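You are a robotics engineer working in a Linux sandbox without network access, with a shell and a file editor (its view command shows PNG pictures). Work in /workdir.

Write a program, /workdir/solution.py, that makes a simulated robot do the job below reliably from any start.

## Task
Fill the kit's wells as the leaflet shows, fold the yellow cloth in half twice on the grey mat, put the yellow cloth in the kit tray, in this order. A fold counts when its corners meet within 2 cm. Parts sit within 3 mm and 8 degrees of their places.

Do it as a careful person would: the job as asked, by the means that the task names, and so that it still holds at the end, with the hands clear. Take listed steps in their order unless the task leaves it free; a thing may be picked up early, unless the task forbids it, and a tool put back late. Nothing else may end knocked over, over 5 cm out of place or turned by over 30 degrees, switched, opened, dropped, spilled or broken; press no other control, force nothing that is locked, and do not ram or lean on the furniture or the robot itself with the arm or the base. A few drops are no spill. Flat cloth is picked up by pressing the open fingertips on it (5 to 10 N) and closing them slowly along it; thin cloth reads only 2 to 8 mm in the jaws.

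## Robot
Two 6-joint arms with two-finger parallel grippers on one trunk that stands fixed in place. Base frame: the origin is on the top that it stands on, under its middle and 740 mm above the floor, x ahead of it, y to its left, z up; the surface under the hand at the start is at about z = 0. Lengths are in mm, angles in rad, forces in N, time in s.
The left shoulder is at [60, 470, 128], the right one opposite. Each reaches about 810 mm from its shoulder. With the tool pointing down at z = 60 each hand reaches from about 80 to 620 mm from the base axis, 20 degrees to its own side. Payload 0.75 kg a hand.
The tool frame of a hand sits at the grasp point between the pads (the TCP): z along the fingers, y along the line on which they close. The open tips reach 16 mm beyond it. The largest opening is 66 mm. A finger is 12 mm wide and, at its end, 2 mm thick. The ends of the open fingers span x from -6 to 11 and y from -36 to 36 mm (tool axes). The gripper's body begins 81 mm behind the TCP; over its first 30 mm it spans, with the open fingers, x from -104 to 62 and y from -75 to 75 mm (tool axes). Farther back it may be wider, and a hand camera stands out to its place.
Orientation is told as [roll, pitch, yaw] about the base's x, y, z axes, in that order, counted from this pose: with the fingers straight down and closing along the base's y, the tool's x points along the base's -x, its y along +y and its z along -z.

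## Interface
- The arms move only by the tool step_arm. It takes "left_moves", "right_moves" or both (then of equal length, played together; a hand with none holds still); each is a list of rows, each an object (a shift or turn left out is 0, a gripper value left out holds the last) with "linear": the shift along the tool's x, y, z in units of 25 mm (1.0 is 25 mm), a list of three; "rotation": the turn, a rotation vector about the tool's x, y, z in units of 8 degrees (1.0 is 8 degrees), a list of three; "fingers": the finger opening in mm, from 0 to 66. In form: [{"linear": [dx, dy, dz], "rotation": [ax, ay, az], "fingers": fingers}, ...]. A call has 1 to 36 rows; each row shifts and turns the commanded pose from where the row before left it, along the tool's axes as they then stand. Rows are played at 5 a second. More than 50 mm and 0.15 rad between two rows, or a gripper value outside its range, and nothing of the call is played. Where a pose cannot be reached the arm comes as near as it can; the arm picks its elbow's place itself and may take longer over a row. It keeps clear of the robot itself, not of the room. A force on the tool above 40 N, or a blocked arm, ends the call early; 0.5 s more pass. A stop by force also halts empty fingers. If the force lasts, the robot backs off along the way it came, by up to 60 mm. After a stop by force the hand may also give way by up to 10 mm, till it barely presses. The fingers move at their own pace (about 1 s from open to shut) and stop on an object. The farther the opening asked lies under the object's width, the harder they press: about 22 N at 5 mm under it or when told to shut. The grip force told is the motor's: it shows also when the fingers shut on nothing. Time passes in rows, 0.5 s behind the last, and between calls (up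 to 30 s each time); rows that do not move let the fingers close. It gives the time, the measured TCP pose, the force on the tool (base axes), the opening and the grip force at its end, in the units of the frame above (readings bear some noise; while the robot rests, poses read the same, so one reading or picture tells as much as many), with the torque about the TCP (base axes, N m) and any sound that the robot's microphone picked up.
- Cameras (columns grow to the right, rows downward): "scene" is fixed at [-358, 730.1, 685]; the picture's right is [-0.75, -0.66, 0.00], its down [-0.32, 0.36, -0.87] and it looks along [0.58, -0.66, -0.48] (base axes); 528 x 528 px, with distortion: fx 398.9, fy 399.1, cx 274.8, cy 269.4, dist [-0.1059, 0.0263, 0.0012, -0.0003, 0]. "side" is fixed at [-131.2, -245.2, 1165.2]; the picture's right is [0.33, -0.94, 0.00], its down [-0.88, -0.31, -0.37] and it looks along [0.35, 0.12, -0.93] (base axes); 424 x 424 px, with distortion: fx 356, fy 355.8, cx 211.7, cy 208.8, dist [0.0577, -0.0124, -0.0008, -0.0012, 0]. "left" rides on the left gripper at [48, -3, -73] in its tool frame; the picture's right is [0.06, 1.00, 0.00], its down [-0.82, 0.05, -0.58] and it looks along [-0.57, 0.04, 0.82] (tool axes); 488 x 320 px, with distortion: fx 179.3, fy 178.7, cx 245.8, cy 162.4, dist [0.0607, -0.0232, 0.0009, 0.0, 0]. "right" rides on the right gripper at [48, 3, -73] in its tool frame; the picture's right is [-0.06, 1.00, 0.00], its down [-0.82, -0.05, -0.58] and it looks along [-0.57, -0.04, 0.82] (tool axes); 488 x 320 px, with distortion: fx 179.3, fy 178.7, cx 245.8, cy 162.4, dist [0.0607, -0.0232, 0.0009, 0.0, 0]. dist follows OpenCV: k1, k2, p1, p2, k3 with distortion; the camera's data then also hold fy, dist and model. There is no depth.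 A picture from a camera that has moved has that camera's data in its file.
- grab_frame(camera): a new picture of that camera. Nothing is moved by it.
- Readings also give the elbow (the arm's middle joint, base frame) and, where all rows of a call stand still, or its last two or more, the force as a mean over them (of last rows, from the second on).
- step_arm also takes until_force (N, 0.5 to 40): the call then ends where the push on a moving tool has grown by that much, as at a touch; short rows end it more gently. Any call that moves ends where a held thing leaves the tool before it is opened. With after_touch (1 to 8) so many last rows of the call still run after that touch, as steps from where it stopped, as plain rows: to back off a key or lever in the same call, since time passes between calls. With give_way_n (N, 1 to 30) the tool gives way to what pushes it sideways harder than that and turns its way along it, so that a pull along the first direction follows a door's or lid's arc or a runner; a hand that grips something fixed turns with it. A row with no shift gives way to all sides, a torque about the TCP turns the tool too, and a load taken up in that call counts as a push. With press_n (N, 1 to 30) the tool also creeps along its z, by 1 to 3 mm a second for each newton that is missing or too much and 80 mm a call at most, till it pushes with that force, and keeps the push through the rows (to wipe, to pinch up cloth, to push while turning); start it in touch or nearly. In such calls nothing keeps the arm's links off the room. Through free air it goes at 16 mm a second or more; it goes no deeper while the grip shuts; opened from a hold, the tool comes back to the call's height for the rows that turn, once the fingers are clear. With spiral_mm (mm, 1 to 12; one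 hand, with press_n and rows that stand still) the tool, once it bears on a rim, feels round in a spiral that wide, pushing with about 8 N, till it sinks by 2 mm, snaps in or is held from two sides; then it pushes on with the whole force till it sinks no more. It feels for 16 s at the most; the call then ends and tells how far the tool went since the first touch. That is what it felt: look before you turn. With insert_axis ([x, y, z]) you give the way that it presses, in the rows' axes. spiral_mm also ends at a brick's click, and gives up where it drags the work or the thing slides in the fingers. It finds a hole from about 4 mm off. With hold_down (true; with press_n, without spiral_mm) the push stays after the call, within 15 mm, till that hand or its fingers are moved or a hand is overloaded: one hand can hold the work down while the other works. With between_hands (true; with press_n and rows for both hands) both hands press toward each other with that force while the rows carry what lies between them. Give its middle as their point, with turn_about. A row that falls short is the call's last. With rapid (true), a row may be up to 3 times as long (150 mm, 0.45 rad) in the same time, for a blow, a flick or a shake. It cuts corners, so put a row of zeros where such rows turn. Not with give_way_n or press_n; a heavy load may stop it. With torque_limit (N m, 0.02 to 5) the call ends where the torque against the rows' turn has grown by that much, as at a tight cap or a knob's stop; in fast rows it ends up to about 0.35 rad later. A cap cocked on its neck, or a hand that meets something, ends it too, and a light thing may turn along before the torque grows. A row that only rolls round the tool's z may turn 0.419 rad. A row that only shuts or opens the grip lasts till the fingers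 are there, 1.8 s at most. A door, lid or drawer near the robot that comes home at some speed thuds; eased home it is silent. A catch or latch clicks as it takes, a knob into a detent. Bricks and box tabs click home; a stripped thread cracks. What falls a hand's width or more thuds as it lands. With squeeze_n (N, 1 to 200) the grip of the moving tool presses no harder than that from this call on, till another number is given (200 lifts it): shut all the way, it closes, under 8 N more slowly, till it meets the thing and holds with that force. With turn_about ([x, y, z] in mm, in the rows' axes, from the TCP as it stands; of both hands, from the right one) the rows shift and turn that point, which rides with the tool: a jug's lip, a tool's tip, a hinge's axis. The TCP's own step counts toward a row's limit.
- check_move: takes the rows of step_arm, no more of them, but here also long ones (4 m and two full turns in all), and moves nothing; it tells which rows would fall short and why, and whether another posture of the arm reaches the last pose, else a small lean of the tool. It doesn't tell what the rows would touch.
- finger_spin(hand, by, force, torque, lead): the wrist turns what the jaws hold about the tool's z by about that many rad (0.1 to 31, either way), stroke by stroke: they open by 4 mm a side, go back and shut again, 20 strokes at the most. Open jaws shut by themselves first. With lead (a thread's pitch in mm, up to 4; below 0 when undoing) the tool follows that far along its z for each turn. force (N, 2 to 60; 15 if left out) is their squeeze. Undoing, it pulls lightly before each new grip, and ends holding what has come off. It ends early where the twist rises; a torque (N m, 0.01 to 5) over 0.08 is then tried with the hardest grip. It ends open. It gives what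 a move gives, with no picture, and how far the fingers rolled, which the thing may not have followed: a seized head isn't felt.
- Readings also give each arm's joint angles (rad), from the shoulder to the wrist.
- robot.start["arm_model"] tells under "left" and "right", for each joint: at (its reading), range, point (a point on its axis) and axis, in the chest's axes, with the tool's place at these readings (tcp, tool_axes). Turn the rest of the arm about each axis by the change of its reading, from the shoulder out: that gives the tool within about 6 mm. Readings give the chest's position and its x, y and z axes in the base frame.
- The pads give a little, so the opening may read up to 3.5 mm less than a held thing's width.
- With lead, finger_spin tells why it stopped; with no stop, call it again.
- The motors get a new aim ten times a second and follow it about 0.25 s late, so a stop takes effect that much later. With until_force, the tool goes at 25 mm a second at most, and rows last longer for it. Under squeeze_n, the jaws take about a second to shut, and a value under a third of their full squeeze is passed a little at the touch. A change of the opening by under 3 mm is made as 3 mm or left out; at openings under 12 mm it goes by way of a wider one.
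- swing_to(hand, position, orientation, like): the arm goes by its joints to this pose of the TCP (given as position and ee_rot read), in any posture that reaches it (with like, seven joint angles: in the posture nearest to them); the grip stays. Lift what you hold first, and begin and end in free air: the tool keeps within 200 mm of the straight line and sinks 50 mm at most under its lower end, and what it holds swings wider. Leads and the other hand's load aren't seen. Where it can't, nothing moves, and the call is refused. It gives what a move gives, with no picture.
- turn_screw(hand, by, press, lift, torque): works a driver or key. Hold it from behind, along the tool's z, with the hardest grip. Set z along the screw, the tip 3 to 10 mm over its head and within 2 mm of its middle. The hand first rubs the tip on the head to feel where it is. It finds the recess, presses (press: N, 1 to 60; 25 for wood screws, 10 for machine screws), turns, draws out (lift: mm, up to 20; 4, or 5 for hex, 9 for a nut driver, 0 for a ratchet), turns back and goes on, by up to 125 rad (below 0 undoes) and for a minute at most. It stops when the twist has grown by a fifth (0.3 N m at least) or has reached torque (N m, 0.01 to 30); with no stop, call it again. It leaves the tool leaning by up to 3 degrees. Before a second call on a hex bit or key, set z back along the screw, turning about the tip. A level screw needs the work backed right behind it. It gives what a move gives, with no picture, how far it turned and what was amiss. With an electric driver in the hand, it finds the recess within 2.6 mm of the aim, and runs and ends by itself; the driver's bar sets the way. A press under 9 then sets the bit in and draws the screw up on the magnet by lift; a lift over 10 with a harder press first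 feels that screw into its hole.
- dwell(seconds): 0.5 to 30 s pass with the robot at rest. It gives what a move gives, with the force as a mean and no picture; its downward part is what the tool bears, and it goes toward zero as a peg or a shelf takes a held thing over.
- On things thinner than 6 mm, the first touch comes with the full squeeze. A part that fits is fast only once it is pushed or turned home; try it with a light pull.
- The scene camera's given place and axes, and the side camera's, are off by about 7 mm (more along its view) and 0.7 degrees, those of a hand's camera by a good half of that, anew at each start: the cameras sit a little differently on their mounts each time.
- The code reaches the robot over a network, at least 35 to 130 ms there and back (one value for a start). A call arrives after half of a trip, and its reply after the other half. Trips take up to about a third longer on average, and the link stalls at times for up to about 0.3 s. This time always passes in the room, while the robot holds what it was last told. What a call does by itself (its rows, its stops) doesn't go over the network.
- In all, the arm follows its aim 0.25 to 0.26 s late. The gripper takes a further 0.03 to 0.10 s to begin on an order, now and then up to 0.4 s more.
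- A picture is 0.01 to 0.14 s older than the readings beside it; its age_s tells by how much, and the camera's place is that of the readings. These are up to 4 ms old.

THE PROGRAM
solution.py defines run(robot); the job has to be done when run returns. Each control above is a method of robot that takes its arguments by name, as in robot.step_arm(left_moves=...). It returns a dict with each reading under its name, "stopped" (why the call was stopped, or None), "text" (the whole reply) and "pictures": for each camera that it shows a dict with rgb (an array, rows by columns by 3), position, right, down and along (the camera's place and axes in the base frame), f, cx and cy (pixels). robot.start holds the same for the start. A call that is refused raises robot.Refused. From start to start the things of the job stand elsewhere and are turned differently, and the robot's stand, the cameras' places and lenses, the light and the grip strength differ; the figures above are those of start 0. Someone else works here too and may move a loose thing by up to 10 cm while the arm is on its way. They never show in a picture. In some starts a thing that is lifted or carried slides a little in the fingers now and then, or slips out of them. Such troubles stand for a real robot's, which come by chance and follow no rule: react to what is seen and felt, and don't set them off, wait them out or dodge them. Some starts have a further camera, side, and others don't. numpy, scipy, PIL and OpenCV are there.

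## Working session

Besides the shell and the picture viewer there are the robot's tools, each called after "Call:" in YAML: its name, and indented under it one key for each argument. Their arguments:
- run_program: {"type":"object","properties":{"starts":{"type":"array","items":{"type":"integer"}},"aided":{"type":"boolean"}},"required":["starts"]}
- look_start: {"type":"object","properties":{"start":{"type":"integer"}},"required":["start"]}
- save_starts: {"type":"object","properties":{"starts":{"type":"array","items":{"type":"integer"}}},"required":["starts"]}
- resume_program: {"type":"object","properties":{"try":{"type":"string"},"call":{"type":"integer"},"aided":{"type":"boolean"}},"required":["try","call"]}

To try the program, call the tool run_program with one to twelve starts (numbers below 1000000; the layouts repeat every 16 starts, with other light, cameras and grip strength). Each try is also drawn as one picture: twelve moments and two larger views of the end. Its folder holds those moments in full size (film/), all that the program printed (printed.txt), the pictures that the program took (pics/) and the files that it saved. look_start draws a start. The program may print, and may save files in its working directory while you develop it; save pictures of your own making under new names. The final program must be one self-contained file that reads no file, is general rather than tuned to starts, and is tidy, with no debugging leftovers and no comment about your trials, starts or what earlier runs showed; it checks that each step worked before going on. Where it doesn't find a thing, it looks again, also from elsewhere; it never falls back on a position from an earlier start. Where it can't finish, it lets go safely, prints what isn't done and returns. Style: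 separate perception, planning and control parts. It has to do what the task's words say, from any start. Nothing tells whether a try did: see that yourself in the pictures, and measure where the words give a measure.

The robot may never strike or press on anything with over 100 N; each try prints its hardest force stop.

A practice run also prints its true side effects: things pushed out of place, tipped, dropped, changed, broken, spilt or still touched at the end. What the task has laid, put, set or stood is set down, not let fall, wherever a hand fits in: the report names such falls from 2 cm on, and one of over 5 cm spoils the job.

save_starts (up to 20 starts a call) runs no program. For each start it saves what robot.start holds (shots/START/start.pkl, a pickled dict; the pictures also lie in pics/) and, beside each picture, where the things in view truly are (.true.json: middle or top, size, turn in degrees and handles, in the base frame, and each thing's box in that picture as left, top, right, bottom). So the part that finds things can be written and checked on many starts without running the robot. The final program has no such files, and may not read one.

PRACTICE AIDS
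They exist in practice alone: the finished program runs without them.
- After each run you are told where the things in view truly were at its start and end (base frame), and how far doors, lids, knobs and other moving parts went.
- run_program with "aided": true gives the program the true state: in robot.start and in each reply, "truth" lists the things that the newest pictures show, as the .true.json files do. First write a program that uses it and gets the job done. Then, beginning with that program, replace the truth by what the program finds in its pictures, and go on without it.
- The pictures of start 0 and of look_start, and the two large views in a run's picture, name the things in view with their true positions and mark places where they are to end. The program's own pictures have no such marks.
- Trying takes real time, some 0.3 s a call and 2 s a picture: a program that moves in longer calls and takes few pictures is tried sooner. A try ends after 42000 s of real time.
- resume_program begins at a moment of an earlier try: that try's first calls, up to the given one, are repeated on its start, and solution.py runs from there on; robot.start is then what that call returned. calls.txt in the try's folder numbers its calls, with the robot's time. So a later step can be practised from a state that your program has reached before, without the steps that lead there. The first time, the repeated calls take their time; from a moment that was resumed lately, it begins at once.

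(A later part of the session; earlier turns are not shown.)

```bash
cd /workdir; cat src/55_cloth_plans.py
```

```text
# ======================================================================================
# Planning: sweeps with the cloth
# ======================================================================================

# Stances of a hand: its lean about the line on which its fingers close, its lean toward the inner finger, and a turn.
PINCH_STANCES = grid([0, -12, 12, -24, 24, -35, 35, -45, 45], [0], [0, -14, 14, -28, 28]) * DEG
FREE_STANCES = np.array([stance for stance in grid([0, -14, 14, -26, 26, -36, 36, -45, 45, -55, 55], [0, -15, 15, -30, 30, -45, 45], [0, -24, 24])
                         if norm(stance) < 62]) * DEG
PINCH_GAP, PINCH_OVERHANG = 30.0, 5.0
IMPOSSIBLE = -500


@dataclass
class Stop:
    """A place that the fingertips pass, the way from them in which the inner finger lies, and points that the camera should see from there."""
    point: np.ndarray
    inner: np.ndarray
    lean: float = 0.0
    sights: np.ndarray = field(default_factory=lambda: np.zeros((0, 3)))


@dataclass
class Sweep:
    """The tool poses of one hand from its pinch to its release; side is that of the inner finger along the tool's y."""
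    poses: list
    surfaces: list
    side: int
    gap: float
    merit: float

    def through(self, stops):
        """The poses, shifted sideways to stops that lie a little off those planned for."""
        return [pose.shifted((stop.point - pose(TIP)) * [1, 1, 0]) for pose, stop in zip(self.poses, stops)]


def in_sight(camera, points):
    """Which points show in the part of a hand camera's picture that the shut fingers leave free."""
    x, y, z = camera.inverse()(points).T
    return (abs(x) < 1.15 * z) & (y > -0.8 * z) & (y < 0.4 * np.minimum(abs(x), z / 2) - 0.25 * z)


class Choices:
    """All ways in which a hand can stand at each of its stops, and how good they are by room and reach."""

    def __init__(self, arm, scene, stops, gap, side):
        self.side, self.gap, self.stages = side, gap, []
        for stop in stops:
            stances, body = (FREE_STANCES, hand_points(8)) if self.stages else (PINCH_STANCES, hand_points(gap))
            yaw = bearing(side * stop.inner) - np.pi / 2
            poses = [tool_pose(stop.point, yaw + turn, pitch, -side * toward) * Pose(-TIP) for pitch, toward, turn in stances]
            poses = [pose.shifted(max(0.1 - pose(body)[:, 2].min(), 0) * Z) for pose in poses]
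            joints = np.array([arm.joints(pose) for pose in poses])
            ease = np.array([arm.margin(q) for q in joints])
            kept = np.flatnonzero(ease >= min(0.04, ease.max()))
            poses, surfaces = [poses[index] for index in kept], np.array([arm.surface(q, body) for q in joints[kept]])
            merit = (self.rate(room_for(scene, surfaces)) + 30 * np.minimum(ease[kept] - 0.3, 0) - 1e3 * (ease[kept] < 0.04)
                     - 5 * norm((stances[kept] - [0, stop.lean, 0]) * [1, 1.5, 3])
                     + [2 * in_sight(pose * arm.mount, stop.sights).sum() - len(stop.sights) for pose in poses])
            self.stages.append((poses, joints[kept], surfaces, merit))

    @staticmethod
    def rate(room):
        return room - 16 - 1e3 * (room < 2)

    def best(self, others=None):
        """The best sweep, if the other arm has these surfaces at the stops."""
        totals, trails, last = np.zeros(1), [[]], None
        for index, (_, joints, surfaces, merit) in enumerate(self.stages):
            if others is not None:
                merit = merit + self.rate(room_beside(others[index], surfaces))
            steps = np.zeros((1, len(joints))) if last is None else abs(last[:, None] - joints)[..., 3:].max(-1)
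            table = totals[:, None] + merit - 6 * steps - 1e3 * (steps > 2.6)
            totals, trails, last = table.max(0), [trails[before] + [choice] for choice, before in enumerate(table.argmax(0))], joints
        chosen = list(zip(self.stages, trails[totals.argmax()]))
        return Sweep([stage[0][choice] for stage, choice in chosen], [stage[2][choice] for stage, choice in chosen],
                     self.side, self.gap, totals.max())


def merit_of(sweeps):
    return sum(sweep.merit for sweep in sweeps.values())


def plan_sweeps(arms, scene, stops):
    """The best way to take one hand, or both together, through their stops, leaning as room and reach need."""
    choices = {name: [Choices(arms[name], scene, own, P_.gap, side) for side in (1, -1)] for name, own in stops.items()}

    def best(name, others=None):
        return max((choice.best(others) for choice in choices[name]), key=lambda sweep: sweep.merit)

    alone = {name: best(name) for name in stops}
    if len(stops) == 1 or merit_of(alone) < IMPOSSIBLE:
        return alone
    plans = []
    for first, second in itertools.permutations(stops):
        plan = {first: best(first, [stop.point + np.outer(np.arange(0, 240, 20), Z) for stop in stops[second]])}
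        for name, other in ((second, first), (first, second), (second, first)):
            plan[name] = best(name, plan[other].surfaces)
        plans.append(plan)
    return max(plans, key=merit_of)


def pinch_stop(corner, edge):
    """The stop beside a corner at which the outer finger stands just beyond one of its edges, and the inner one on the cloth."""
    along, other = corner.edges[edge], corner.edges[1 - edge]
    inward = unit(other - (other @ along) * along)
    aside = P_.aside + np.clip((P_.gap - P_.overhang) * (other @ along) / (other @ inward), 0, 20)
    return Stop(corner.tip + aside * along + (P_.gap / 2 - P_.overhang) * inward, inward)


def grip_of(pinch):
    """Where the fingertips hold the cloth once they are shut."""
    return pinch.point + P_.gap / 2 * pinch.inner


def turning(start, end, share):
    return heading(bearing(start) + share * wrap(bearing(end) - bearing(start)))


def pair(points):
    return np.array([points["right"], points["left"]])


def edge_frame(ends, inside):
    """A frame at the middle of the edge from one point to another: x toward the inside, y along it; it may be mirrored."""
    along = unit((ends[1] - ends[0]) * [1, 1, 0])
    middle, across = at_height(np.mean(ends, 0), 0), np.cross(along, Z)
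    return Pose(middle, np.c_[across * np.sign(across @ (inside - middle)), along, Z])


def drag_stops(pinch, goal):
    """Stops that draw the cloth over the table by one corner."""
    start, back = grip_of(pinch), unit(grip_of(pinch) - goal)
    inner = heading(bearing(back) + np.clip(wrap(bearing(pinch.inner) - bearing(back)), -45 * DEG, 45 * DEG))
    return [pinch, Stop(start - 15 * back + 30 * Z, pinch.inner), Stop((start + goal) / 2 + 30 * Z, inner),
            Stop(goal + 25 * back + 25 * Z, inner), Stop(goal + P_.height * Z, inner)]


def pinches_at(corners, inside):
    """The frame of the edge between the hands' corners, and the stop at which each hand pinches it."""
    held = edge_frame(pair({name: corner.tip for name, corner in corners.items()}), inside)
    clockwise = np.linalg.det(held.R) > 0
    return held, {"right": pinch_stop(corners["right"], int(clockwise)), "left": pinch_stop(corners["left"], int(not clockwise))}


HANGING = 3


def spread_stops(held, grips, pinches, square, width):
    """Stops that lift the cloth by the ends of an edge till it hangs, and lay it out with that edge at the square's far side."""
    stops, (onward, across, _) = {}, square.R.T
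    inner, apart = np.linalg.det(held.R) * onward, min(norm(grips["left"] - grips["right"]), width)
    for name, side in (("right", -1), ("left", 1)):
        halfway = (held.p + square(-100 * X)) / 2 + side * apart / 2 * turning(held.R[:, 1], across, 0.5)
        stops[name] = [pinches[name], Stop(at_height(grips[name] - side * 4 * held.R[:, 1], 70), turning(pinches[name].inner, held.R[:, 0], 0.5)),
                       Stop(halfway + 230 * Z, turning(held.R[:, 0], inner, 0.5))]
        stops[name] += [Stop(square([x, side * width / 2, z]), inner)
                        for x, z in ((-150, 345), (-140, 295), (-10, 145), (105, 30), (150 - P_.gap + P_.overhang, P_.height))]
    return stops


def spread_options(outline):
    """Pairs of corners that may be the ends of one of the cloth's edges, the likeliest first, with how likely."""
    corners, options = outline.corners(), []
    for first, second in itertools.permutations(corners, 2):
        arc, chord = (second.place - first.place) % len(outline.points), norm(second.tip - first.tip)
        if arc <= len(outline.points) / 2 and 130 < chord < 330:
            passed = max([c.merit for c in corners if 0 < (c.place - first.place) % len(outline.points) < arc], default=0)
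            edge = np.exp(-((arc - CLOTH_SIDE) / 45) ** 2 - ((arc - chord) / 60) ** 2)
            options.append((first.merit + second.merit + edge - 0.5 * passed + 0.3 * min(chord / 260, 1) - 0.02 * max(chord - 305, 0), first, second))
    return sorted(options, key=lambda option: -option[0])


def plan_edge(arms, scene, corners, inside, stops_for):
    """The sweeps of both hands that pinch the edge between two corners and pass the stops for it; None if there is no room or reach."""
    held, pinches = pinches_at(corners, inside)
    for stops in ({name: [pinch] for name, pinch in pinches.items()}, stops_for(held, {name: grip_of(pinch) for name, pinch in pinches.items()}, pinches)):
        sweeps = plan_sweeps(arms, scene, stops)
        if merit_of(sweeps) < IMPOSSIBLE:
            return None
    return sweeps


def plan_spread(arms, scene, outline, square):
    """The likeliest pair of corners that the hands can spread the cloth by: (likelihood, corners, sweeps), or None."""
    for likely, *ends in spread_options(outline)[:6]:
        for right, left in itertools.permutations(sorted(ends, key=lambda corner: corner.tip[1])):
            corners = {"right": right, "left": left}
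            sweeps = unit(left.tip - right.tip) @ square.R[:, 1] > -0.35 and plan_edge(
                arms, scene, corners, outline.centre, lambda *edge: spread_stops(*edge, square, CLOTH_SIDE - 2 * P_.aside))
            if sweeps:
                return likely, corners, sweeps
    return None


def plan_drag(arms, scene, outline, square):
    """The best way to draw the cloth out by one corner: (hand, corner, edge, goal, sweeps), or None."""
    goals = square(np.concatenate([reach * heading(np.arange(0, 360, 15) * DEG) for reach in (190, 245)]))
    goals = goals[(abs(scene.mat.inverse()(goals)) < MAT_HALF + [-70, 5, 1]).all(1)]
    options = []
    for corner, goal in itertools.product(outline.corners(), goals):
        way, length = unit(goal - corner.tip), norm(goal - corner.tip)
        trail = np.linspace(corner.tip, goal, 12)[:, None] + np.linspace(80, 15, 12)[:, None, None] * np.array([[-1], [0], [1]]) * np.cross(Z, way)
        if length > 90 and room_for(scene, trail.reshape(-1, 3) + 15 * Z) > 0:
            drawn_out = min(((goal - outline.points) @ way).max(), 430) / 430
            options.append((corner.merit + 0.6 * way @ unit(corner.tip - outline.centre) - 0.6 * way @ corner.inward + 2 * drawn_out, corner, goal))
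    for _, corner, goal in sorted(options, key=lambda option: -option[0])[:25]:
        plans = [(name, corner, edge, goal, plan_sweeps(arms, scene, {name: drag_stops(pinch_stop(corner, edge), goal)}))
                 for name in arms for edge in (0, 1)]
        best = max(plans, key=lambda plan: merit_of(plan[-1]))
        if merit_of(best[-1]) > IMPOSSIBLE:
            return best
    return None


def drawn_edge(held, pull):
    """The frame of the cloth's free edge, about where it lies once the held edge has been lifted and pulled back."""
    return held * Pose(min(P_.gap - P_.overhang - pull + P_.trail, CLOTH_SIDE) * X, np.diag([-1, 1, 1]))


PEAK = 3


def fold_stops(held, grips, pinches, pull, free):
    """Stops that lift an edge, which draws the opposite edge nearer, and then lay it down on that.

    held and free are the frames of the two edges; the cloth hangs straight down on the way from the peak, so no layer drags another.
    """
    stops, local = {}, {name: held.inverse()(grip) * [1, 1, 0] for name, grip in grips.items()}
    inset, onward = np.mean([grip[0] for grip in local.values()]), held.R[:, 0]
    for name, grip in local.items():
        peak = free([CLOTH_SIDE / 2 + grip[0] - inset + P_.fold, grip[1], CLOTH_SIDE / 2 - inset + P_.peak])
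        landing = free(grip + P_.short * X + P_.height * Z)
        sights = free(grid([0, 40], grip[1] + np.sign(grip[1]) * np.array([-40, 16]), [0]))
        slack = grip - np.sign(grip[1]) * 2 * Y
        stops[name] = [pinches[name], Stop(held(slack + 50 * Z), onward), Stop(held(slack + [-pull, 0, 150]), onward), Stop(peak, onward, 0, sights),
                       Stop((peak + landing) / 2 + P_.bow * Z, -free.R[:, 0], P_.lean / 2), Stop(landing, -free.R[:, 0], P_.lean)]
    return stops


def tray_stops(held, grips, pinches, tray):
    """Stops that lift the folded cloth by an edge, and lay it in the tray's bay away from the side that it comes from."""
    laid = tray * Pose([P_.bay_x, P_.bay_y, TRAY_FLOOR], [[0, np.sign(held.R[:, 1] @ tray.R[:, 0]), 0], [1, 0, 0], [0, 0, 1]])
    stops = {}
    for name, grip in grips.items():
        grip, inner = held.inverse()(grip) * [1, 0.97, 0], laid.R[:, 0]
        above = laid(grip + [105, 0, 250])
        stops[name] = [pinches[name], Stop(held(grip + 70 * Z), held.R[:, 0]), Stop(held(grip + 245 * Z), held.R[:, 0]),
                       Stop((held(grip + 255 * Z) + above) / 2, inner), Stop(above, inner)]
        stops[name] += [Stop(laid(grip + [x, 0, z]), inner) for x, z in ((115, 140), (60, 70), (15, 25), (0, P_.height))]
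    return stops


class P_:
    bay_x, bay_y = -34, -45
    trail, peak, fold, short, height, bow, lean = 195, 0, 6, 10, 12, 0, 0
    aside, gap, overhang = 17, 28, 9
    keep, opening, away, rounds = 1, 30, 0, 6


def place_for_square(scene):
    """Where on the mat the cloth can lie flat, with room for the hands beyond its far edge."""
    border = np.r_[outline(np.array([CLOTH_SIDE / 2, CLOTH_SIDE / 2, 5]) / 0.85, 30).clip(-CLOTH_SIDE / 2, CLOTH_SIDE / 2),
                   grid([CLOTH_SIDE / 2 + 28], np.linspace(-170, 170, 12), [5])]
    squares = [placed(*place) for place in grid(np.arange(170, 231, 5), np.arange(165, 206, 5), np.array([0, -4, -8]) * DEG)]
    return max(squares, key=lambda square: room_for(scene, square(border), most=18) - 0.1 * norm(square.p - [230, 165, 0]) + 20 * square.yaw)


def cloth_lookouts(arm, spot, spread):
    """Tool poses from which a hand's camera sees the table round a spot, strip by strip, from as nearly above as it can."""
    toward = np.sign(arm.shoulder[1])
    poses = []
    for x, y in np.array([(-0.45, 0.95), (0.45, 0.3), (-0.45, -0.3), (0.45, -0.95)]) * [spread, toward * spread]:
        target = at_height(spot, 0) + [x, y, 0]
        options = (gaze(arm, target + [0, toward * 70, height] + back * unit((arm.shoulder - target) * [1, 1, 0]), target, -toward * 90 * DEG)
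                   for back in (0, 40, -40, 80, -80, 120, 170, 230, 300) for height in (330, 290))
        poses += itertools.islice((pose for pose in options if arm.margin(arm.joints(pose)) > 0.06), 1)
    return poses


def gaze(arm, eye, spot, yaw):
    """A tool pose with the camera at eye that has a spot in the part of its picture that the fingers leave free."""
    level = tool_pose([0, 0, 0], yaw).R
    sight, wanted = level @ unit([-0.25, 0, 1]), unit(spot - eye)
    R = rotation(unit(np.cross(sight, wanted)) * np.arccos(sight @ wanted)) @ level
    return Pose(eye - R @ arm.mount.p, R)
```

```bash
cd /workdir; cat src/84_cloth.py
```

```text
# ======================================================================================
# The job: the cloth
# ======================================================================================

PARKS = {"left": tool_pose([300, 400, 230], -60 * DEG), "right": tool_pose([260, -330, 230], 45 * DEG)}


class Grips:
    """The hands as they pinch, carry and release the cloth."""

    def __init__(self, driver, scene):
        self.driver, self.scene, self.hands = driver, scene, driver.hands

    def park(self, name):
        if norm(self.hands[name].goal.p - PARKS[name].p) > 30:
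            self.driver.swing(self.scene, name, PARKS[name], FULL_GAP)

    def approach(self, sweeps, corners):
        """Brings the hands above their corners; gives these as they show from there, or None if the cloth is gone."""
        if "right" not in sweeps:
            self.park("right")
        if "right" in sweeps and norm((self.hands["left"].goal.p - sweeps["right"].poses[0].p)[:2]) < 300:
            self.park("left")
        for name in sorted(sweeps, reverse=True):
            self.driver.swing(self.scene, name, sweeps[name].poses[0].shifted(90 * Z), sweeps[name].gap)
        seen = {}
        for name, corner in corners.items():
            close = Outline([self.driver.look(name)], self.scene, corner.tip, 80, 1)
            seen[name] = close.corner_near(corner.tip, 22) or corner
            LOG("aim", name, seen[name].tip - corner.tip, round(corner.merit, 2), round(seen[name].merit, 2), seen[name].facts)
            if norm(close.points - seen[name].tip).min() > 15:
                return None
        return seen

    def take(self, sweeps, stops):
        """Pinches the cloth at the first stops; gives where the hands hold it, or None if one doesn't."""
        above = {name: sweep.through(stops[name])[0].shifted(25 * Z) for name, sweep in sweeps.items()}
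        self.driver.move(above, speed=120)
        self.driver.settle(above, tolerance=2, tries=2)
        for name in sweeps:
            self.hands[name].accept()
        self.driver.move({name: pose.shifted(-19 * Z) for name, pose in above.items()}, speed=50)
        for name, sweep in sweeps.items():
            self.driver.pinch(name, sweep.side)
        if self.hold(sweeps):
            return {name: self.hands[name].pose(TIP) for name in sweeps}
        LOG("MISSED")
        self.release({name: own[0].inner for name, own in stops.items()})
        return None

    def hold(self, names):
        return all(self.hands[name].gap > 0.7 for name in names)

    def carry(self, sweeps, stops, first, last=None, speed=110):
        """Takes the hands through some of their stops together, to the end even if the cloth slips from one."""
        routes = {name: sweep.through(stops[name])[first:last] for name, sweep in sweeps.items()}
        for _ in range(3):
            if not self.driver.move(routes, speed):
                return
            passed = min(np.argmin([norm(pose.p - self.hands[name].pose.p) for pose in route]) for name, route in routes.items())
            routes = {name: route[passed:] for name, route in routes.items()}

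    def stretch(self, way, widest):
        """Draws the hands apart till the cloth between them is taut; gives how far apart they hold it."""
        def width():
            return (self.hands["left"].pose(TIP) - self.hands["right"].pose(TIP)) @ way

        for apart, options in ((width() + 8, {}), (widest, {"until_force": 5})):
            shift = max(apart - width(), 0) / 2 * way
            stopped = self.driver.move({"left": self.hands["left"].goal.shifted(shift), "right": self.hands["right"].goal.shifted(-shift)}, 25, **options)
        LOG("stretch", round(width()), bool(stopped), self.hands["left"].force, self.hands["right"].force)
        return width() - 4

    def release(self, inward):
        """Opens the hands away from the cloth, which lies toward inward, and lifts them."""
        hands = {name: self.hands[name] for name in inward}
        self.driver.slide_fingers({name: P_.keep * np.sign(hand.pose.R[:, 1] @ inward[name]) for name, hand in hands.items()}, P_.opening)
        self.driver.move({name: hand.goal.shifted(70 * Z - P_.away * inward[name]) for name, hand in hands.items()}, speed=80)


class Cloth:
    """Spreads and folds the cloth, and lays it in the tray."""

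    def __init__(self, driver, scene, views):
        self.driver, self.scene, self.arms = driver, scene, driver.arms
        self.grips = Grips(driver, scene)
        self.square = place_for_square(scene)
        self.outline = Outline(views, scene, scene.mat.p, 500, 4)

    def look(self, spot, spread, name="left"):
        """Finds the cloth's outline round a spot."""
        self.grips.park(OTHER[name])
        views = []
        for _ in range(3):
            for pose in cloth_lookouts(self.arms[name], spot, spread):
                self.driver.swing(self.scene, name, pose, FULL_GAP)
                views.append(self.driver.look(name))
            self.outline = Outline(views, self.scene, spot, 400, 2)
            if self.outline.sure.mean() > 0.97:
                break
            spot = self.outline.points[~self.outline.sure].mean(0)
        LOOKED(self, len(views))

    def is_flat(self):
        sides, stray = self.outline.sides()
        return sides.min() > 283 and sides.max() < 312 and stray < 14

    def flatten(self):
        spread = True
        for _ in range(P_.rounds):
            if self.is_flat():
                return True
            plan = plan_spread(self.arms, self.scene, self.outline, self.square)
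            LOG("options", [round(o[0], 2) for o in spread_options(self.outline)[:4]], plan and round(plan[0], 2))
            spread = plan and (not spread or self.outline.area > 0.4 * CLOTH_SIDE ** 2 and plan[0] > 1.0)
            if spread:
                self.spread(*plan[1:])
            else:
                self.drag()
            self.look(self.square.p, 150)
        return self.is_flat()

    def drag(self):
        plan = plan_drag(self.arms, self.scene, self.outline, self.square)
        if plan is None:
            raise Unfinished("no hand can get at the cloth")
        name, corner, edge, goal, sweeps = plan
        LOG("DRAG", name, corner.tip, goal, WHICH(corner))
        corners = self.grips.approach(sweeps, {name: corner})
        if corners:
            stops = {name: drag_stops(pinch_stop(corners[name], edge), goal)}
            if self.grips.take(sweeps, stops):
                self.grips.carry(sweeps, stops, 1)
                self.grips.release({name: stops[name][-1].inner})

    def take_edge(self, corners, sweeps, tag):
        """Pinches the edge between two corners at both ends; gives its frame, the grips and the pinches, or None."""
        LOG(tag, sweeps and round(merit_of(sweeps)), {n: (c.tip, WHICH(c)) for n, c in corners.items()})
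        corners = sweeps and self.grips.approach(sweeps, corners)
        if not corners:
            return None
        held, pinches = pinches_at(corners, self.outline.centre)
        grips = self.grips.take(sweeps, {name: [pinch] for name, pinch in pinches.items()})
        SNAP(tag + " pinch", held)
        return grips and (held, grips, pinches)

    def spread(self, corners, sweeps):
        edge = self.take_edge(corners, sweeps, "spread")
        if edge:
            width = min(norm(edge[1]["left"] - edge[1]["right"]) - 12, 240)
            self.grips.carry(sweeps, spread_stops(*edge, self.square, width), 1, HANGING + 1, speed=150)
            stops = spread_stops(*edge, self.square, self.grips.stretch(self.square.R[:, 1], 290) if self.grips.hold(sweeps) else 190)
            SNAP(f"spread hang {np.linalg.det(edge[0].R):.0f}", self.square)
            self.grips.carry(sweeps, stops, HANGING)
            SNAP("spread land")
            self.grips.release(dict.fromkeys(stops, -self.square.R[:, 0]))

    def edge_toward(self, way, first):
        """The corners of the flat cloth's edge that lies farthest toward a way; the right hand's is the one toward first."""
        corners = sorted(self.outline.four_corners(), key=lambda corner: -corner.tip @ way)[:2]
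        return dict(zip(("right", "left"), sorted(corners, key=lambda corner: -corner.tip @ first)))

    def fold(self, way, first, pull, tag):
        corners, before = self.edge_toward(way, first), pinches_at(self.edge_toward(-way, first), self.outline.centre)[0]
        sweeps = plan_edge(self.arms, self.scene, corners, self.outline.centre, lambda *edge: fold_stops(*edge, pull, drawn_edge(edge[0], pull)))
        edge = self.take_edge(corners, sweeps, tag)
        if not edge:
            return False
        guess = drawn_edge(edge[0], pull)
        self.grips.carry(sweeps, fold_stops(*edge, pull, guess), 1, PEAK + 1)
        free = self.outline.follow_edge([self.driver.look(name) for name in sweeps], before, guess)
        LOG("free", guess.inverse()(free.p), round(wrap(free.yaw - guess.yaw) / DEG, 1))
        SNAP(tag + " peak", free, ())
        stops = fold_stops(*edge, pull, free)
        self.grips.carry(sweeps, stops, PEAK, speed=80)
        self.driver.settle({name: sweep.through(stops[name])[-1] for name, sweep in sweeps.items()}, tolerance=2.5, tries=1)
        SNAP(tag + " land", free)
        self.grips.release(dict.fromkeys(stops, free.R[:, 0]))
        SNAP(tag + " free", free)
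        self.look(free(75 * X), 90)
        return True

    def stow(self, corners):
        sweeps = plan_edge(self.arms, self.scene, corners, self.outline.centre, lambda *edge: tray_stops(*edge, self.scene.tray))
        edge = self.take_edge(corners, sweeps, "stow")
        if not edge:
            return False
        stops = tray_stops(*edge, self.scene.tray)
        self.grips.carry(sweeps, stops, 1, 5)
        SNAP("stow above")
        self.grips.carry(sweeps, stops, 5, speed=80)
        SNAP("stow land", self.scene.tray)
        self.grips.release({name: own[-1].inner for name, own in stops.items()})
        self.look(self.scene.tray([-40, 20, 0]), 50, "right")
        return True
```

```bash
cd /workdir; cat src/60_control.py src/80_job.py src/82_kit.py
```

```text
# ======================================================================================
# Control: moving the hands
# ======================================================================================

ROW_SHIFT, ROW_TURN, MOST_ROWS = 25.0, 8 * DEG, 36
OTHER = {"left": "right", "right": "left"}


class Hand:
    """One arm as it is driven: where it is, and what it has been told.

    The joints stop short of their aim by their friction and hang below it by the arm's weight, so
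    the pose that is commanded leads the wanted one by both.
    """

    PLAY = np.array([4.5, 8, 8, 0.5, 1, 5]) * 1e-3

    def __init__(self, name, start):
        self.name = name
        self.arm = Arm(start["arm_model"][name], np.array(start["chest position"]))
        self.take(start)
        self.arm.mount = self.read.inverse() * View(start["pictures"][name]).read_pose
        self.command = self.read
        self.lead, self.bias = np.zeros(6), np.zeros(6)
        self.aim = self.joints

    def take(self, reply):
        roll, pitch, yaw = reply[self.name + "_ee_rot"]
        self.read = tool_pose(reply[self.name + "_position"], yaw, pitch, roll)
        self.joints = self.arm.read_joints(self.read)
        self.gap = reply[self.name + "_finger_gap"]
        self.force = np.array(reply[self.name + "_wrist_force"])

    @property
    def pose(self):
        """Where the tool truly is."""
        return self.arm.true_pose(self.joints)

    @property
    def goal(self):
        """Where the tool was last meant to be."""
        return self.arm.true_pose(self.aim)

    def sag(self, q):
        return np.array([0, 0.002 + 0.018 * self.arm.levers(q)[0], 0.010, 0, 0, 0])

    def row_to(self, q):
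        """The row that brings the joints from their last aim to q, or as far toward it as a row can."""
        self.lead = np.clip(self.lead + 5 * (q - self.aim), -self.PLAY, self.PLAY)
        self.aim = q
        step = self.command.inverse() * self.arm.read_pose(self.arm.within_reach(q + self.lead + self.bias - self.sag(q)))
        shift, turn = step.p, rotation_vector(step.R)
        share = 1 / max(norm(shift) / 49.5, norm(turn) / 0.148, 1)
        self.command = self.command * Pose(share * shift, rotation(share * turn))
        return {"linear": (share * shift / ROW_SHIFT).tolist(), "rotation": (share * turn / ROW_TURN).tolist()}

    def restart(self, command):
        """Goes on from where the joints are, the robot's commanded pose being this one."""
        self.command, self.aim = command, self.joints
        self.lead, self.bias = np.zeros(6), np.zeros(6)

    def accept(self):
        """Takes the place where the joints have come to rest as their aim, without moving them."""
        self.bias = self.arm.read_joints(self.command) - self.joints - self.lead + self.sag(self.joints)
        self.aim = self.joints


class Driver:
    """Plays paths of true tool poses on the robot and takes pictures."""

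    def __init__(self, robot):
        self.robot = robot
        self.hands = {name: Hand(name, robot.start) for name in ("left", "right")}
        self.arms = {name: hand.arm for name, hand in self.hands.items()}
        self.fixed_cameras = [name for name in robot.start["pictures"] if name not in self.hands]

    def take(self, reply):
        for hand in self.hands.values():
            hand.take(reply)
        return reply

    def look(self, camera):
        view = View(self.robot.grab_frame(camera=camera)["pictures"][camera])
        if camera in self.hands:
            hand = self.hands[camera]
            view.hand, view.gap = camera, hand.gap
            view.joints = hand.arm.read_joints(view.read_pose * hand.arm.mount.inverse())
            view.pose = hand.arm.true_pose(view.joints) * hand.arm.true_mount()
            view.hide_fingers(hand.arm.true_mount())
            other = self.hands[OTHER[camera]]
            view.hide_small(other.arm.surface(other.joints, hand_points(other.gap)), 16)
        return view

    def synchronise(self, name):
        """Makes the commanded pose known again, by a swing to where the hand is."""
        hand = self.hands[name]
        hand.restart(hand.arm.read_pose(hand.arm.within_reach(hand.joints - hand.sag(hand.joints))))
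        angles = Rotation.from_matrix(hand.command.R @ POINTING_DOWN).as_euler("xyz")
        try:
            self.take(self.robot.swing_to(hand=name, position=hand.command.p.tolist(), orientation=angles.tolist()))
        except self.robot.Refused:
            LOG("refused sync")

    def play(self, paths, gaps=None, **options):
        """Plays lists of joint angles, one for each row, and gives why that was stopped, if it was.

        gaps gives a hand's opening, or a list of openings for the rows.
        """
        count = max(len(path) for path in paths.values())
        for first in range(0, count, MOST_ROWS):
            moves, commanded = {}, {}
            for name, path in paths.items():
                hand, rows = self.hands[name], []
                commanded[name] = [hand.command]
                for index in range(first, min(first + MOST_ROWS, count)):
                    rows.append(hand.row_to(path[min(index, len(path) - 1)]))
                    commanded[name].append(hand.command)
                    if gaps and name in gaps:
                        openings = np.atleast_1d(gaps[name])
                        rows[-1]["fingers"] = float(np.clip(openings[min(index, len(openings) - 1)], 0, FULL_GAP))
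                moves[name + "_moves"] = rows
            reply = self.take(self.robot.step_arm(**moves, **options))
            stopped = reply["stopped"]
            if stopped or "press_n" in options:
                for name in paths:
                    hand = self.hands[name]
                    on_line = stopped and "on the row's line" in stopped
                    hand.restart(nearest_on_path(commanded[name], hand.read.p) if on_line else hand.read)
                return stopped
            short = [name for name in paths if any(key.startswith(name + " hand out of reach") for key in reply)]
            for name in short:
                LOG("SHORT", [v for k, v in reply.items() if "out of reach" in k])
                self.synchronise(name)
            if short:
                return "out of reach"
        return None

    def move(self, routes, speed=200.0, gaps=None, rest=0, **options):
        """Moves hands together along straight lines through poses, and waits rest rows."""
        routes = {name: [self.hands[name].goal] + (route if isinstance(route, list) else [route]) for name, route in routes.items()}
        paths = joint_paths(self.arms, routes, speed)
        return self.play({name: path + path[-1:] * rest for name, path in paths.items()}, gaps, **options)

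    def swing(self, scene, name, pose, gap):
        """Takes a hand that stands free to a pose, keeping clear of all things and of the other arm."""
        hand, other = self.hands[name], self.hands[OTHER[name]]
        body = hand_points(max(gap, hand.gap))
        rows = free_swing(hand.arm, scene, hand.aim, hand.arm.joints(pose), body, other.arm.surface(other.joints, hand_points(other.gap)))
        return self.play({name: rows}, {name: gap})

    def settle(self, goals, point=TIP, tolerance=0.6, tries=3):
        """Corrects hands that stand free near their goals till a point of the tool is within tolerance sideways."""
        for _ in range(tries):
            for name in goals:
                self.hands[name].accept()
            off = {name: goal for name, goal in goals.items()
                   if norm((self.hands[name].pose(point) - goal(point)) * [1, 1, 0.3]) > tolerance}
            if not off:
                return
            self.move(off, speed=20)

    def grip(self, gaps, **options):
        """Opens or shuts fingers where the hands stand."""
        self.take(self.robot.step_arm(**{name + "_moves": [{"fingers": float(gap)}] for name, gap in gaps.items()}, **options))

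    def slide_fingers(self, sides, gap, **options):
        """Opens or shuts hands slowly, moving each so that its finger on one side (1 or -1, along y) stays put, or rises to keep the other up."""
        hands = {name: self.hands[name] for name in sides}
        starts = {name: (hand.goal, hand.gap) for name, hand in hands.items()}

        def pose_at(name, opening):
            start, first = starts[name]
            shift = sides[name] * (first - opening) / 2 * start.R[:, 1]
            return start.shifted(shift + max(-2 * shift[2], 0) * (opening > first) * Z)

        for _ in range(4):
            count = 2 + int(max(abs(gap - hand.gap) for hand in hands.values()) / 4.5)
            openings = {name: np.r_[np.linspace(hand.gap, gap, count)[1:], gap] for name, hand in hands.items()}
            paths = {name: [hand.arm.joints(pose_at(name, opening)) for opening in openings[name]] for name, hand in hands.items()}
            if not self.play(paths, openings, **options):
                return

    def pinch(self, name, side):
        """Presses the open fingertips, just above the table, onto cloth, and shuts them along it."""
        hand = self.hands[name]
        push = {"press_n": 6, "insert_axis": (-Z @ hand.pose.R).tolist()}
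        self.play({name: [hand.aim] * 3}, **push)
        hand.accept()
        self.slide_fingers({name: side}, 0, **push)
        LOG("pinched", hand.pose(TIP), hand.force, hand.gap)


class Worker:
    """Moves one hand about among the things on the table."""

    def __init__(self, driver, scene, name):
        self.driver, self.scene, self.name = driver, scene, name
        self.hand = driver.hands[name]
        self.load = np.zeros((0, 3))

    def move(self, route, gap=None, **options):
        return self.driver.move({self.name: route}, gaps=None if gap is None else {self.name: gap}, **options)

    def travel(self, goal, gap=None, without=()):
        """Brings the hand over all things to the goal, or as near above it as there is room."""
        body = np.r_[hand_points(gap or self.hand.gap), hand_points(self.hand.gap), self.load]
        route = route_over(self.hand.arm, self.scene, self.hand.goal, goal, body, 14, without)
        if route[0].p[2] > self.hand.goal.p[2] + 3:
            self.move(route[0], speed=120)
        return self.move(route[1:], gap)

    def look_round(self, spots, gap=None, without=()):
        """Views of these spots of the table, each from two sides and from above all parts."""
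        views = []
        for spot in spots:
            for pose in lookouts(self.hand.arm, spot):
                self.travel(pose, gap, without)
                views.append(self.driver.look(self.name))
        return views


# ======================================================================================
# The job
# ======================================================================================

# Poses from which the hands look the table over, high above all on it: x, y, z, yaw and pitch in degrees.
SURVEY = [{"left": (270, 300, 300, -30, 10), "right": (230, -270, 300, 0, 15)},
          {"left": (340, 330, 240, 10, 20), "right": (330, -400, 250, -10, 20)},
          {"left": (290, 260, 190, -50, -10), "right": (330, -330, 200, 55, 10)},
          {"left": (240, 230, 260, -90, 5), "right": (230, -290, 165, 90, 5)},
          {"left": (250, 240, 170, -150, 10), "right": (250, -170, 165, 115, 15)},
          {"left": (290, 200, 190, -115, -15), "right": (270, -100, 230, 60, 10)},
          {"left": (280, 70, 170, -95, -10), "right": (230, -230, 165, 30, 15)},
          {"left": (170, 70, 200, -60, -5), "right": (190, -300, 190, -15, -15)}]


def survey(driver):
    """Looks the table over with both hands and calibrates them; gives the scene and the views."""
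    for name in driver.hands:
        driver.synchronise(name)
    driver.move({name: Pose(at_height(hand.pose.p - 30 * X, max(hand.pose.p[2], 280)), hand.pose.R) for name, hand in driver.hands.items()},
                gaps=dict.fromkeys(driver.hands, FULL_GAP))
    views, mounts = [], {name: [] for name in driver.hands}
    for stop in SURVEY:
        driver.move({name: tool_pose(spot[:3], spot[3] * DEG, spot[4] * DEG) for name, spot in stop.items()}, rest=1)
        for name in stop:
            views.append(driver.look(name))
            mounts[name].append(driver.hands[name].read.inverse() * views[-1].read_pose)
    for name, arm in driver.arms.items():
        arm.mount = Pose(np.mean([m.p for m in mounts[name]], 0), Rotation.from_matrix([m.R for m in mounts[name]]).mean().as_matrix())
    for view in views:
        arm = driver.arms[view.hand]
        view.joints = arm.read_joints(view.read_pose * arm.mount.inverse())
    scene, miss = calibrate(driver.arms, views)
    return scene, views, miss


# ======================================================================================
# The job: filling the wells
# ======================================================================================

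class Kit(Worker):
    """Puts the parts into their wells with the right hand."""

    def __init__(self, driver, scene):
        super().__init__(driver, scene, "right")

    def fill(self, part):
        for _ in range(6):
            grasp, seat = plan_transfer(self.hand.arm, self.scene, part)
            hold = self.pick(part, grasp)
            if hold and self.insert(part, hold, self.scene.tray.inverse() * seat):
                return
            self.find_again(part)
        raise Unfinished(f"the {part.name} is not in its well")

    def find_again(self, part):
        """Looks for a part near where it was, then all over the table."""
        self.load = np.zeros((0, 3))
        last = self.scene.parts.pop(part).p
        self.move(Pose(at_height(self.hand.goal.p, max(self.hand.goal.p[2], 140)), self.hand.goal.R), speed=120)
        views = []
        for spots in ([last], SEARCH_SPOTS[:2], SEARCH_SPOTS[2:]):
            views += self.look_round(spots, FULL_GAP)
            pose = search_part(views, part, self.scene)
            LOG("again", part.name, pose and pose.p)
            if pose:
                self.scene.parts[part] = pose
                return
        raise Unfinished(f"the {part.name} can't be found")

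    def aim_at(self, part, grasp):
        """Looks at the part, and gives the grasp moved to where it stands; None if it is gone."""
        pose = fit_resting_part([self.driver.look("right")], part, self.scene.parts[part])
        if pose is None:
            return None
        shift, self.scene.parts[part] = pose.p - self.scene.parts[part].p, pose
        LOG("aim", part.name, shift)
        return grasp.shifted(shift)

    def pick(self, part, grasp):
        """Grasps a standing part; gives its pose in the tool frame, or None."""
        self.travel(grasp.shifted((part.height - part.grip_height + 20) * Z), open_gap(part))
        grasp = self.aim_at(part, grasp)
        if grasp is None:
            return None
        self.driver.settle({"right": grasp.shifted((self.hand.goal.p[2] - grasp.p[2]) * Z)}, tolerance=2.5)
        if self.move(grasp, speed=70):
            return None
        grasp = self.aim_at(part, grasp)
        if grasp is None:
            return None
        self.driver.settle({"right": grasp}, tolerance=1.1)
        hold = self.hand.pose.inverse() * placed(*self.scene.parts[part].p[:2], grasp.facing)
        self.driver.grip({"right": 0})
        LOG("gripped", self.hand.gap, hold(part.grip_height * Z))
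        if abs(self.hand.gap + 3 - 2 * part.radius_at(part.grip_height)) > 9:
            self.driver.grip({"right": open_gap(part)})
            return None
        return hold.shifted(-hold(part.grip_height * Z)[1] * Y)

    def insert(self, part, hold, seat):
        """Carries the held part to its seat, given in the tray's frame, and lets go there; tells if it is in."""
        driver, scene, hand = self.driver, self.scene, self.hand
        above = seat.shifted((FOAM_TOP + 13 - TRAY_FLOOR) * Z)
        lookout = above.shifted(-66 * X * (part.mark == "black"))
        self.load = hold(part.rings(np.linspace(0, part.height, 6)))
        route = lowest_route(hand.arm, scene, hand.goal.shifted(8 * Z), scene.tray * above * hold.inverse(),
                             np.r_[hand_points(hand.gap), self.load], 10, [part])
        self.move(route[0], speed=60) or self.move(route[1:] + [scene.tray * lookout * hold.inverse()], speed=130)
        for attempt in range(8):
            scene.parts[part] = hand.pose * hold
            hold = hand.gap > 1.5 and self.line_up(part, hold, above)
            if not hold:
                return False
            self.lower(scene.tray * seat * hold.inverse())
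            foot = (scene.tray * seat).inverse()((hand.pose * hold).p)
            LOG("down", foot, hand.force, hand.gap)
            if foot[2] < 6:
                break
            self.move([scene.tray * pose * hold.inverse() for pose in (above, lookout)], speed=40)
        else:
            raise Unfinished("jam")
        driver.grip({"right": release_gap(part)})
        self.load = np.zeros((0, 3))
        scene.parts[part] = scene.tray * seat
        self.move(hand.goal.shifted((part.height - part.grip_height + 22) * Z), speed=100)
        return True

    def line_up(self, part, hold, above):
        """Measures the held part and the tray, and sets the part's foot over its well; gives how it is held."""
        view = self.driver.look("right")
        seen = fit_held_part(view, part, self.hand.pose, hold)
        if seen is None:
            return None
        LOG("held", seen.p - hold.p, rotation_vector(seen.R @ hold.R.T) / DEG, self.hand.gap)
        hold = seen
        for other, pose in {**self.scene.parts, part: self.hand.pose * hold}.items():
            view.hide(pose(other.rings(other.heights)))
        tray = fit_tray(view, self.scene.tray)
        if tray is None:
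            raise Unfinished("no tray")
        LOG("tray", tray.p - self.scene.tray.p)
        self.scene.tray = tray
        goal = tray * above * hold.inverse()
        if norm(goal.p - self.hand.pose.p) > 4:
            self.move(goal, speed=70)
        self.driver.settle({"right": goal}, hold.p, 1.2, 2)
        LOG("lined", self.hand.pose(hold.p) - goal(hold.p))
        return hold

    def lower(self, seated):
        """Lowers the held part into its well, in steps that are each aimed anew till it is at the rim."""
        rim = FOAM_TOP - TRAY_FLOOR
        for height in (rim + 8, rim + 4):
            self.hand.accept()
            self.move(seated.shifted(height * Z), speed=20)
            LOG("step", self.hand.pose(TIP) - seated(TIP))
        self.hand.accept()
        self.move([seated.shifted((rim + 1) * Z), seated.shifted(-6 * Z)], speed=22, until_force=5)
```

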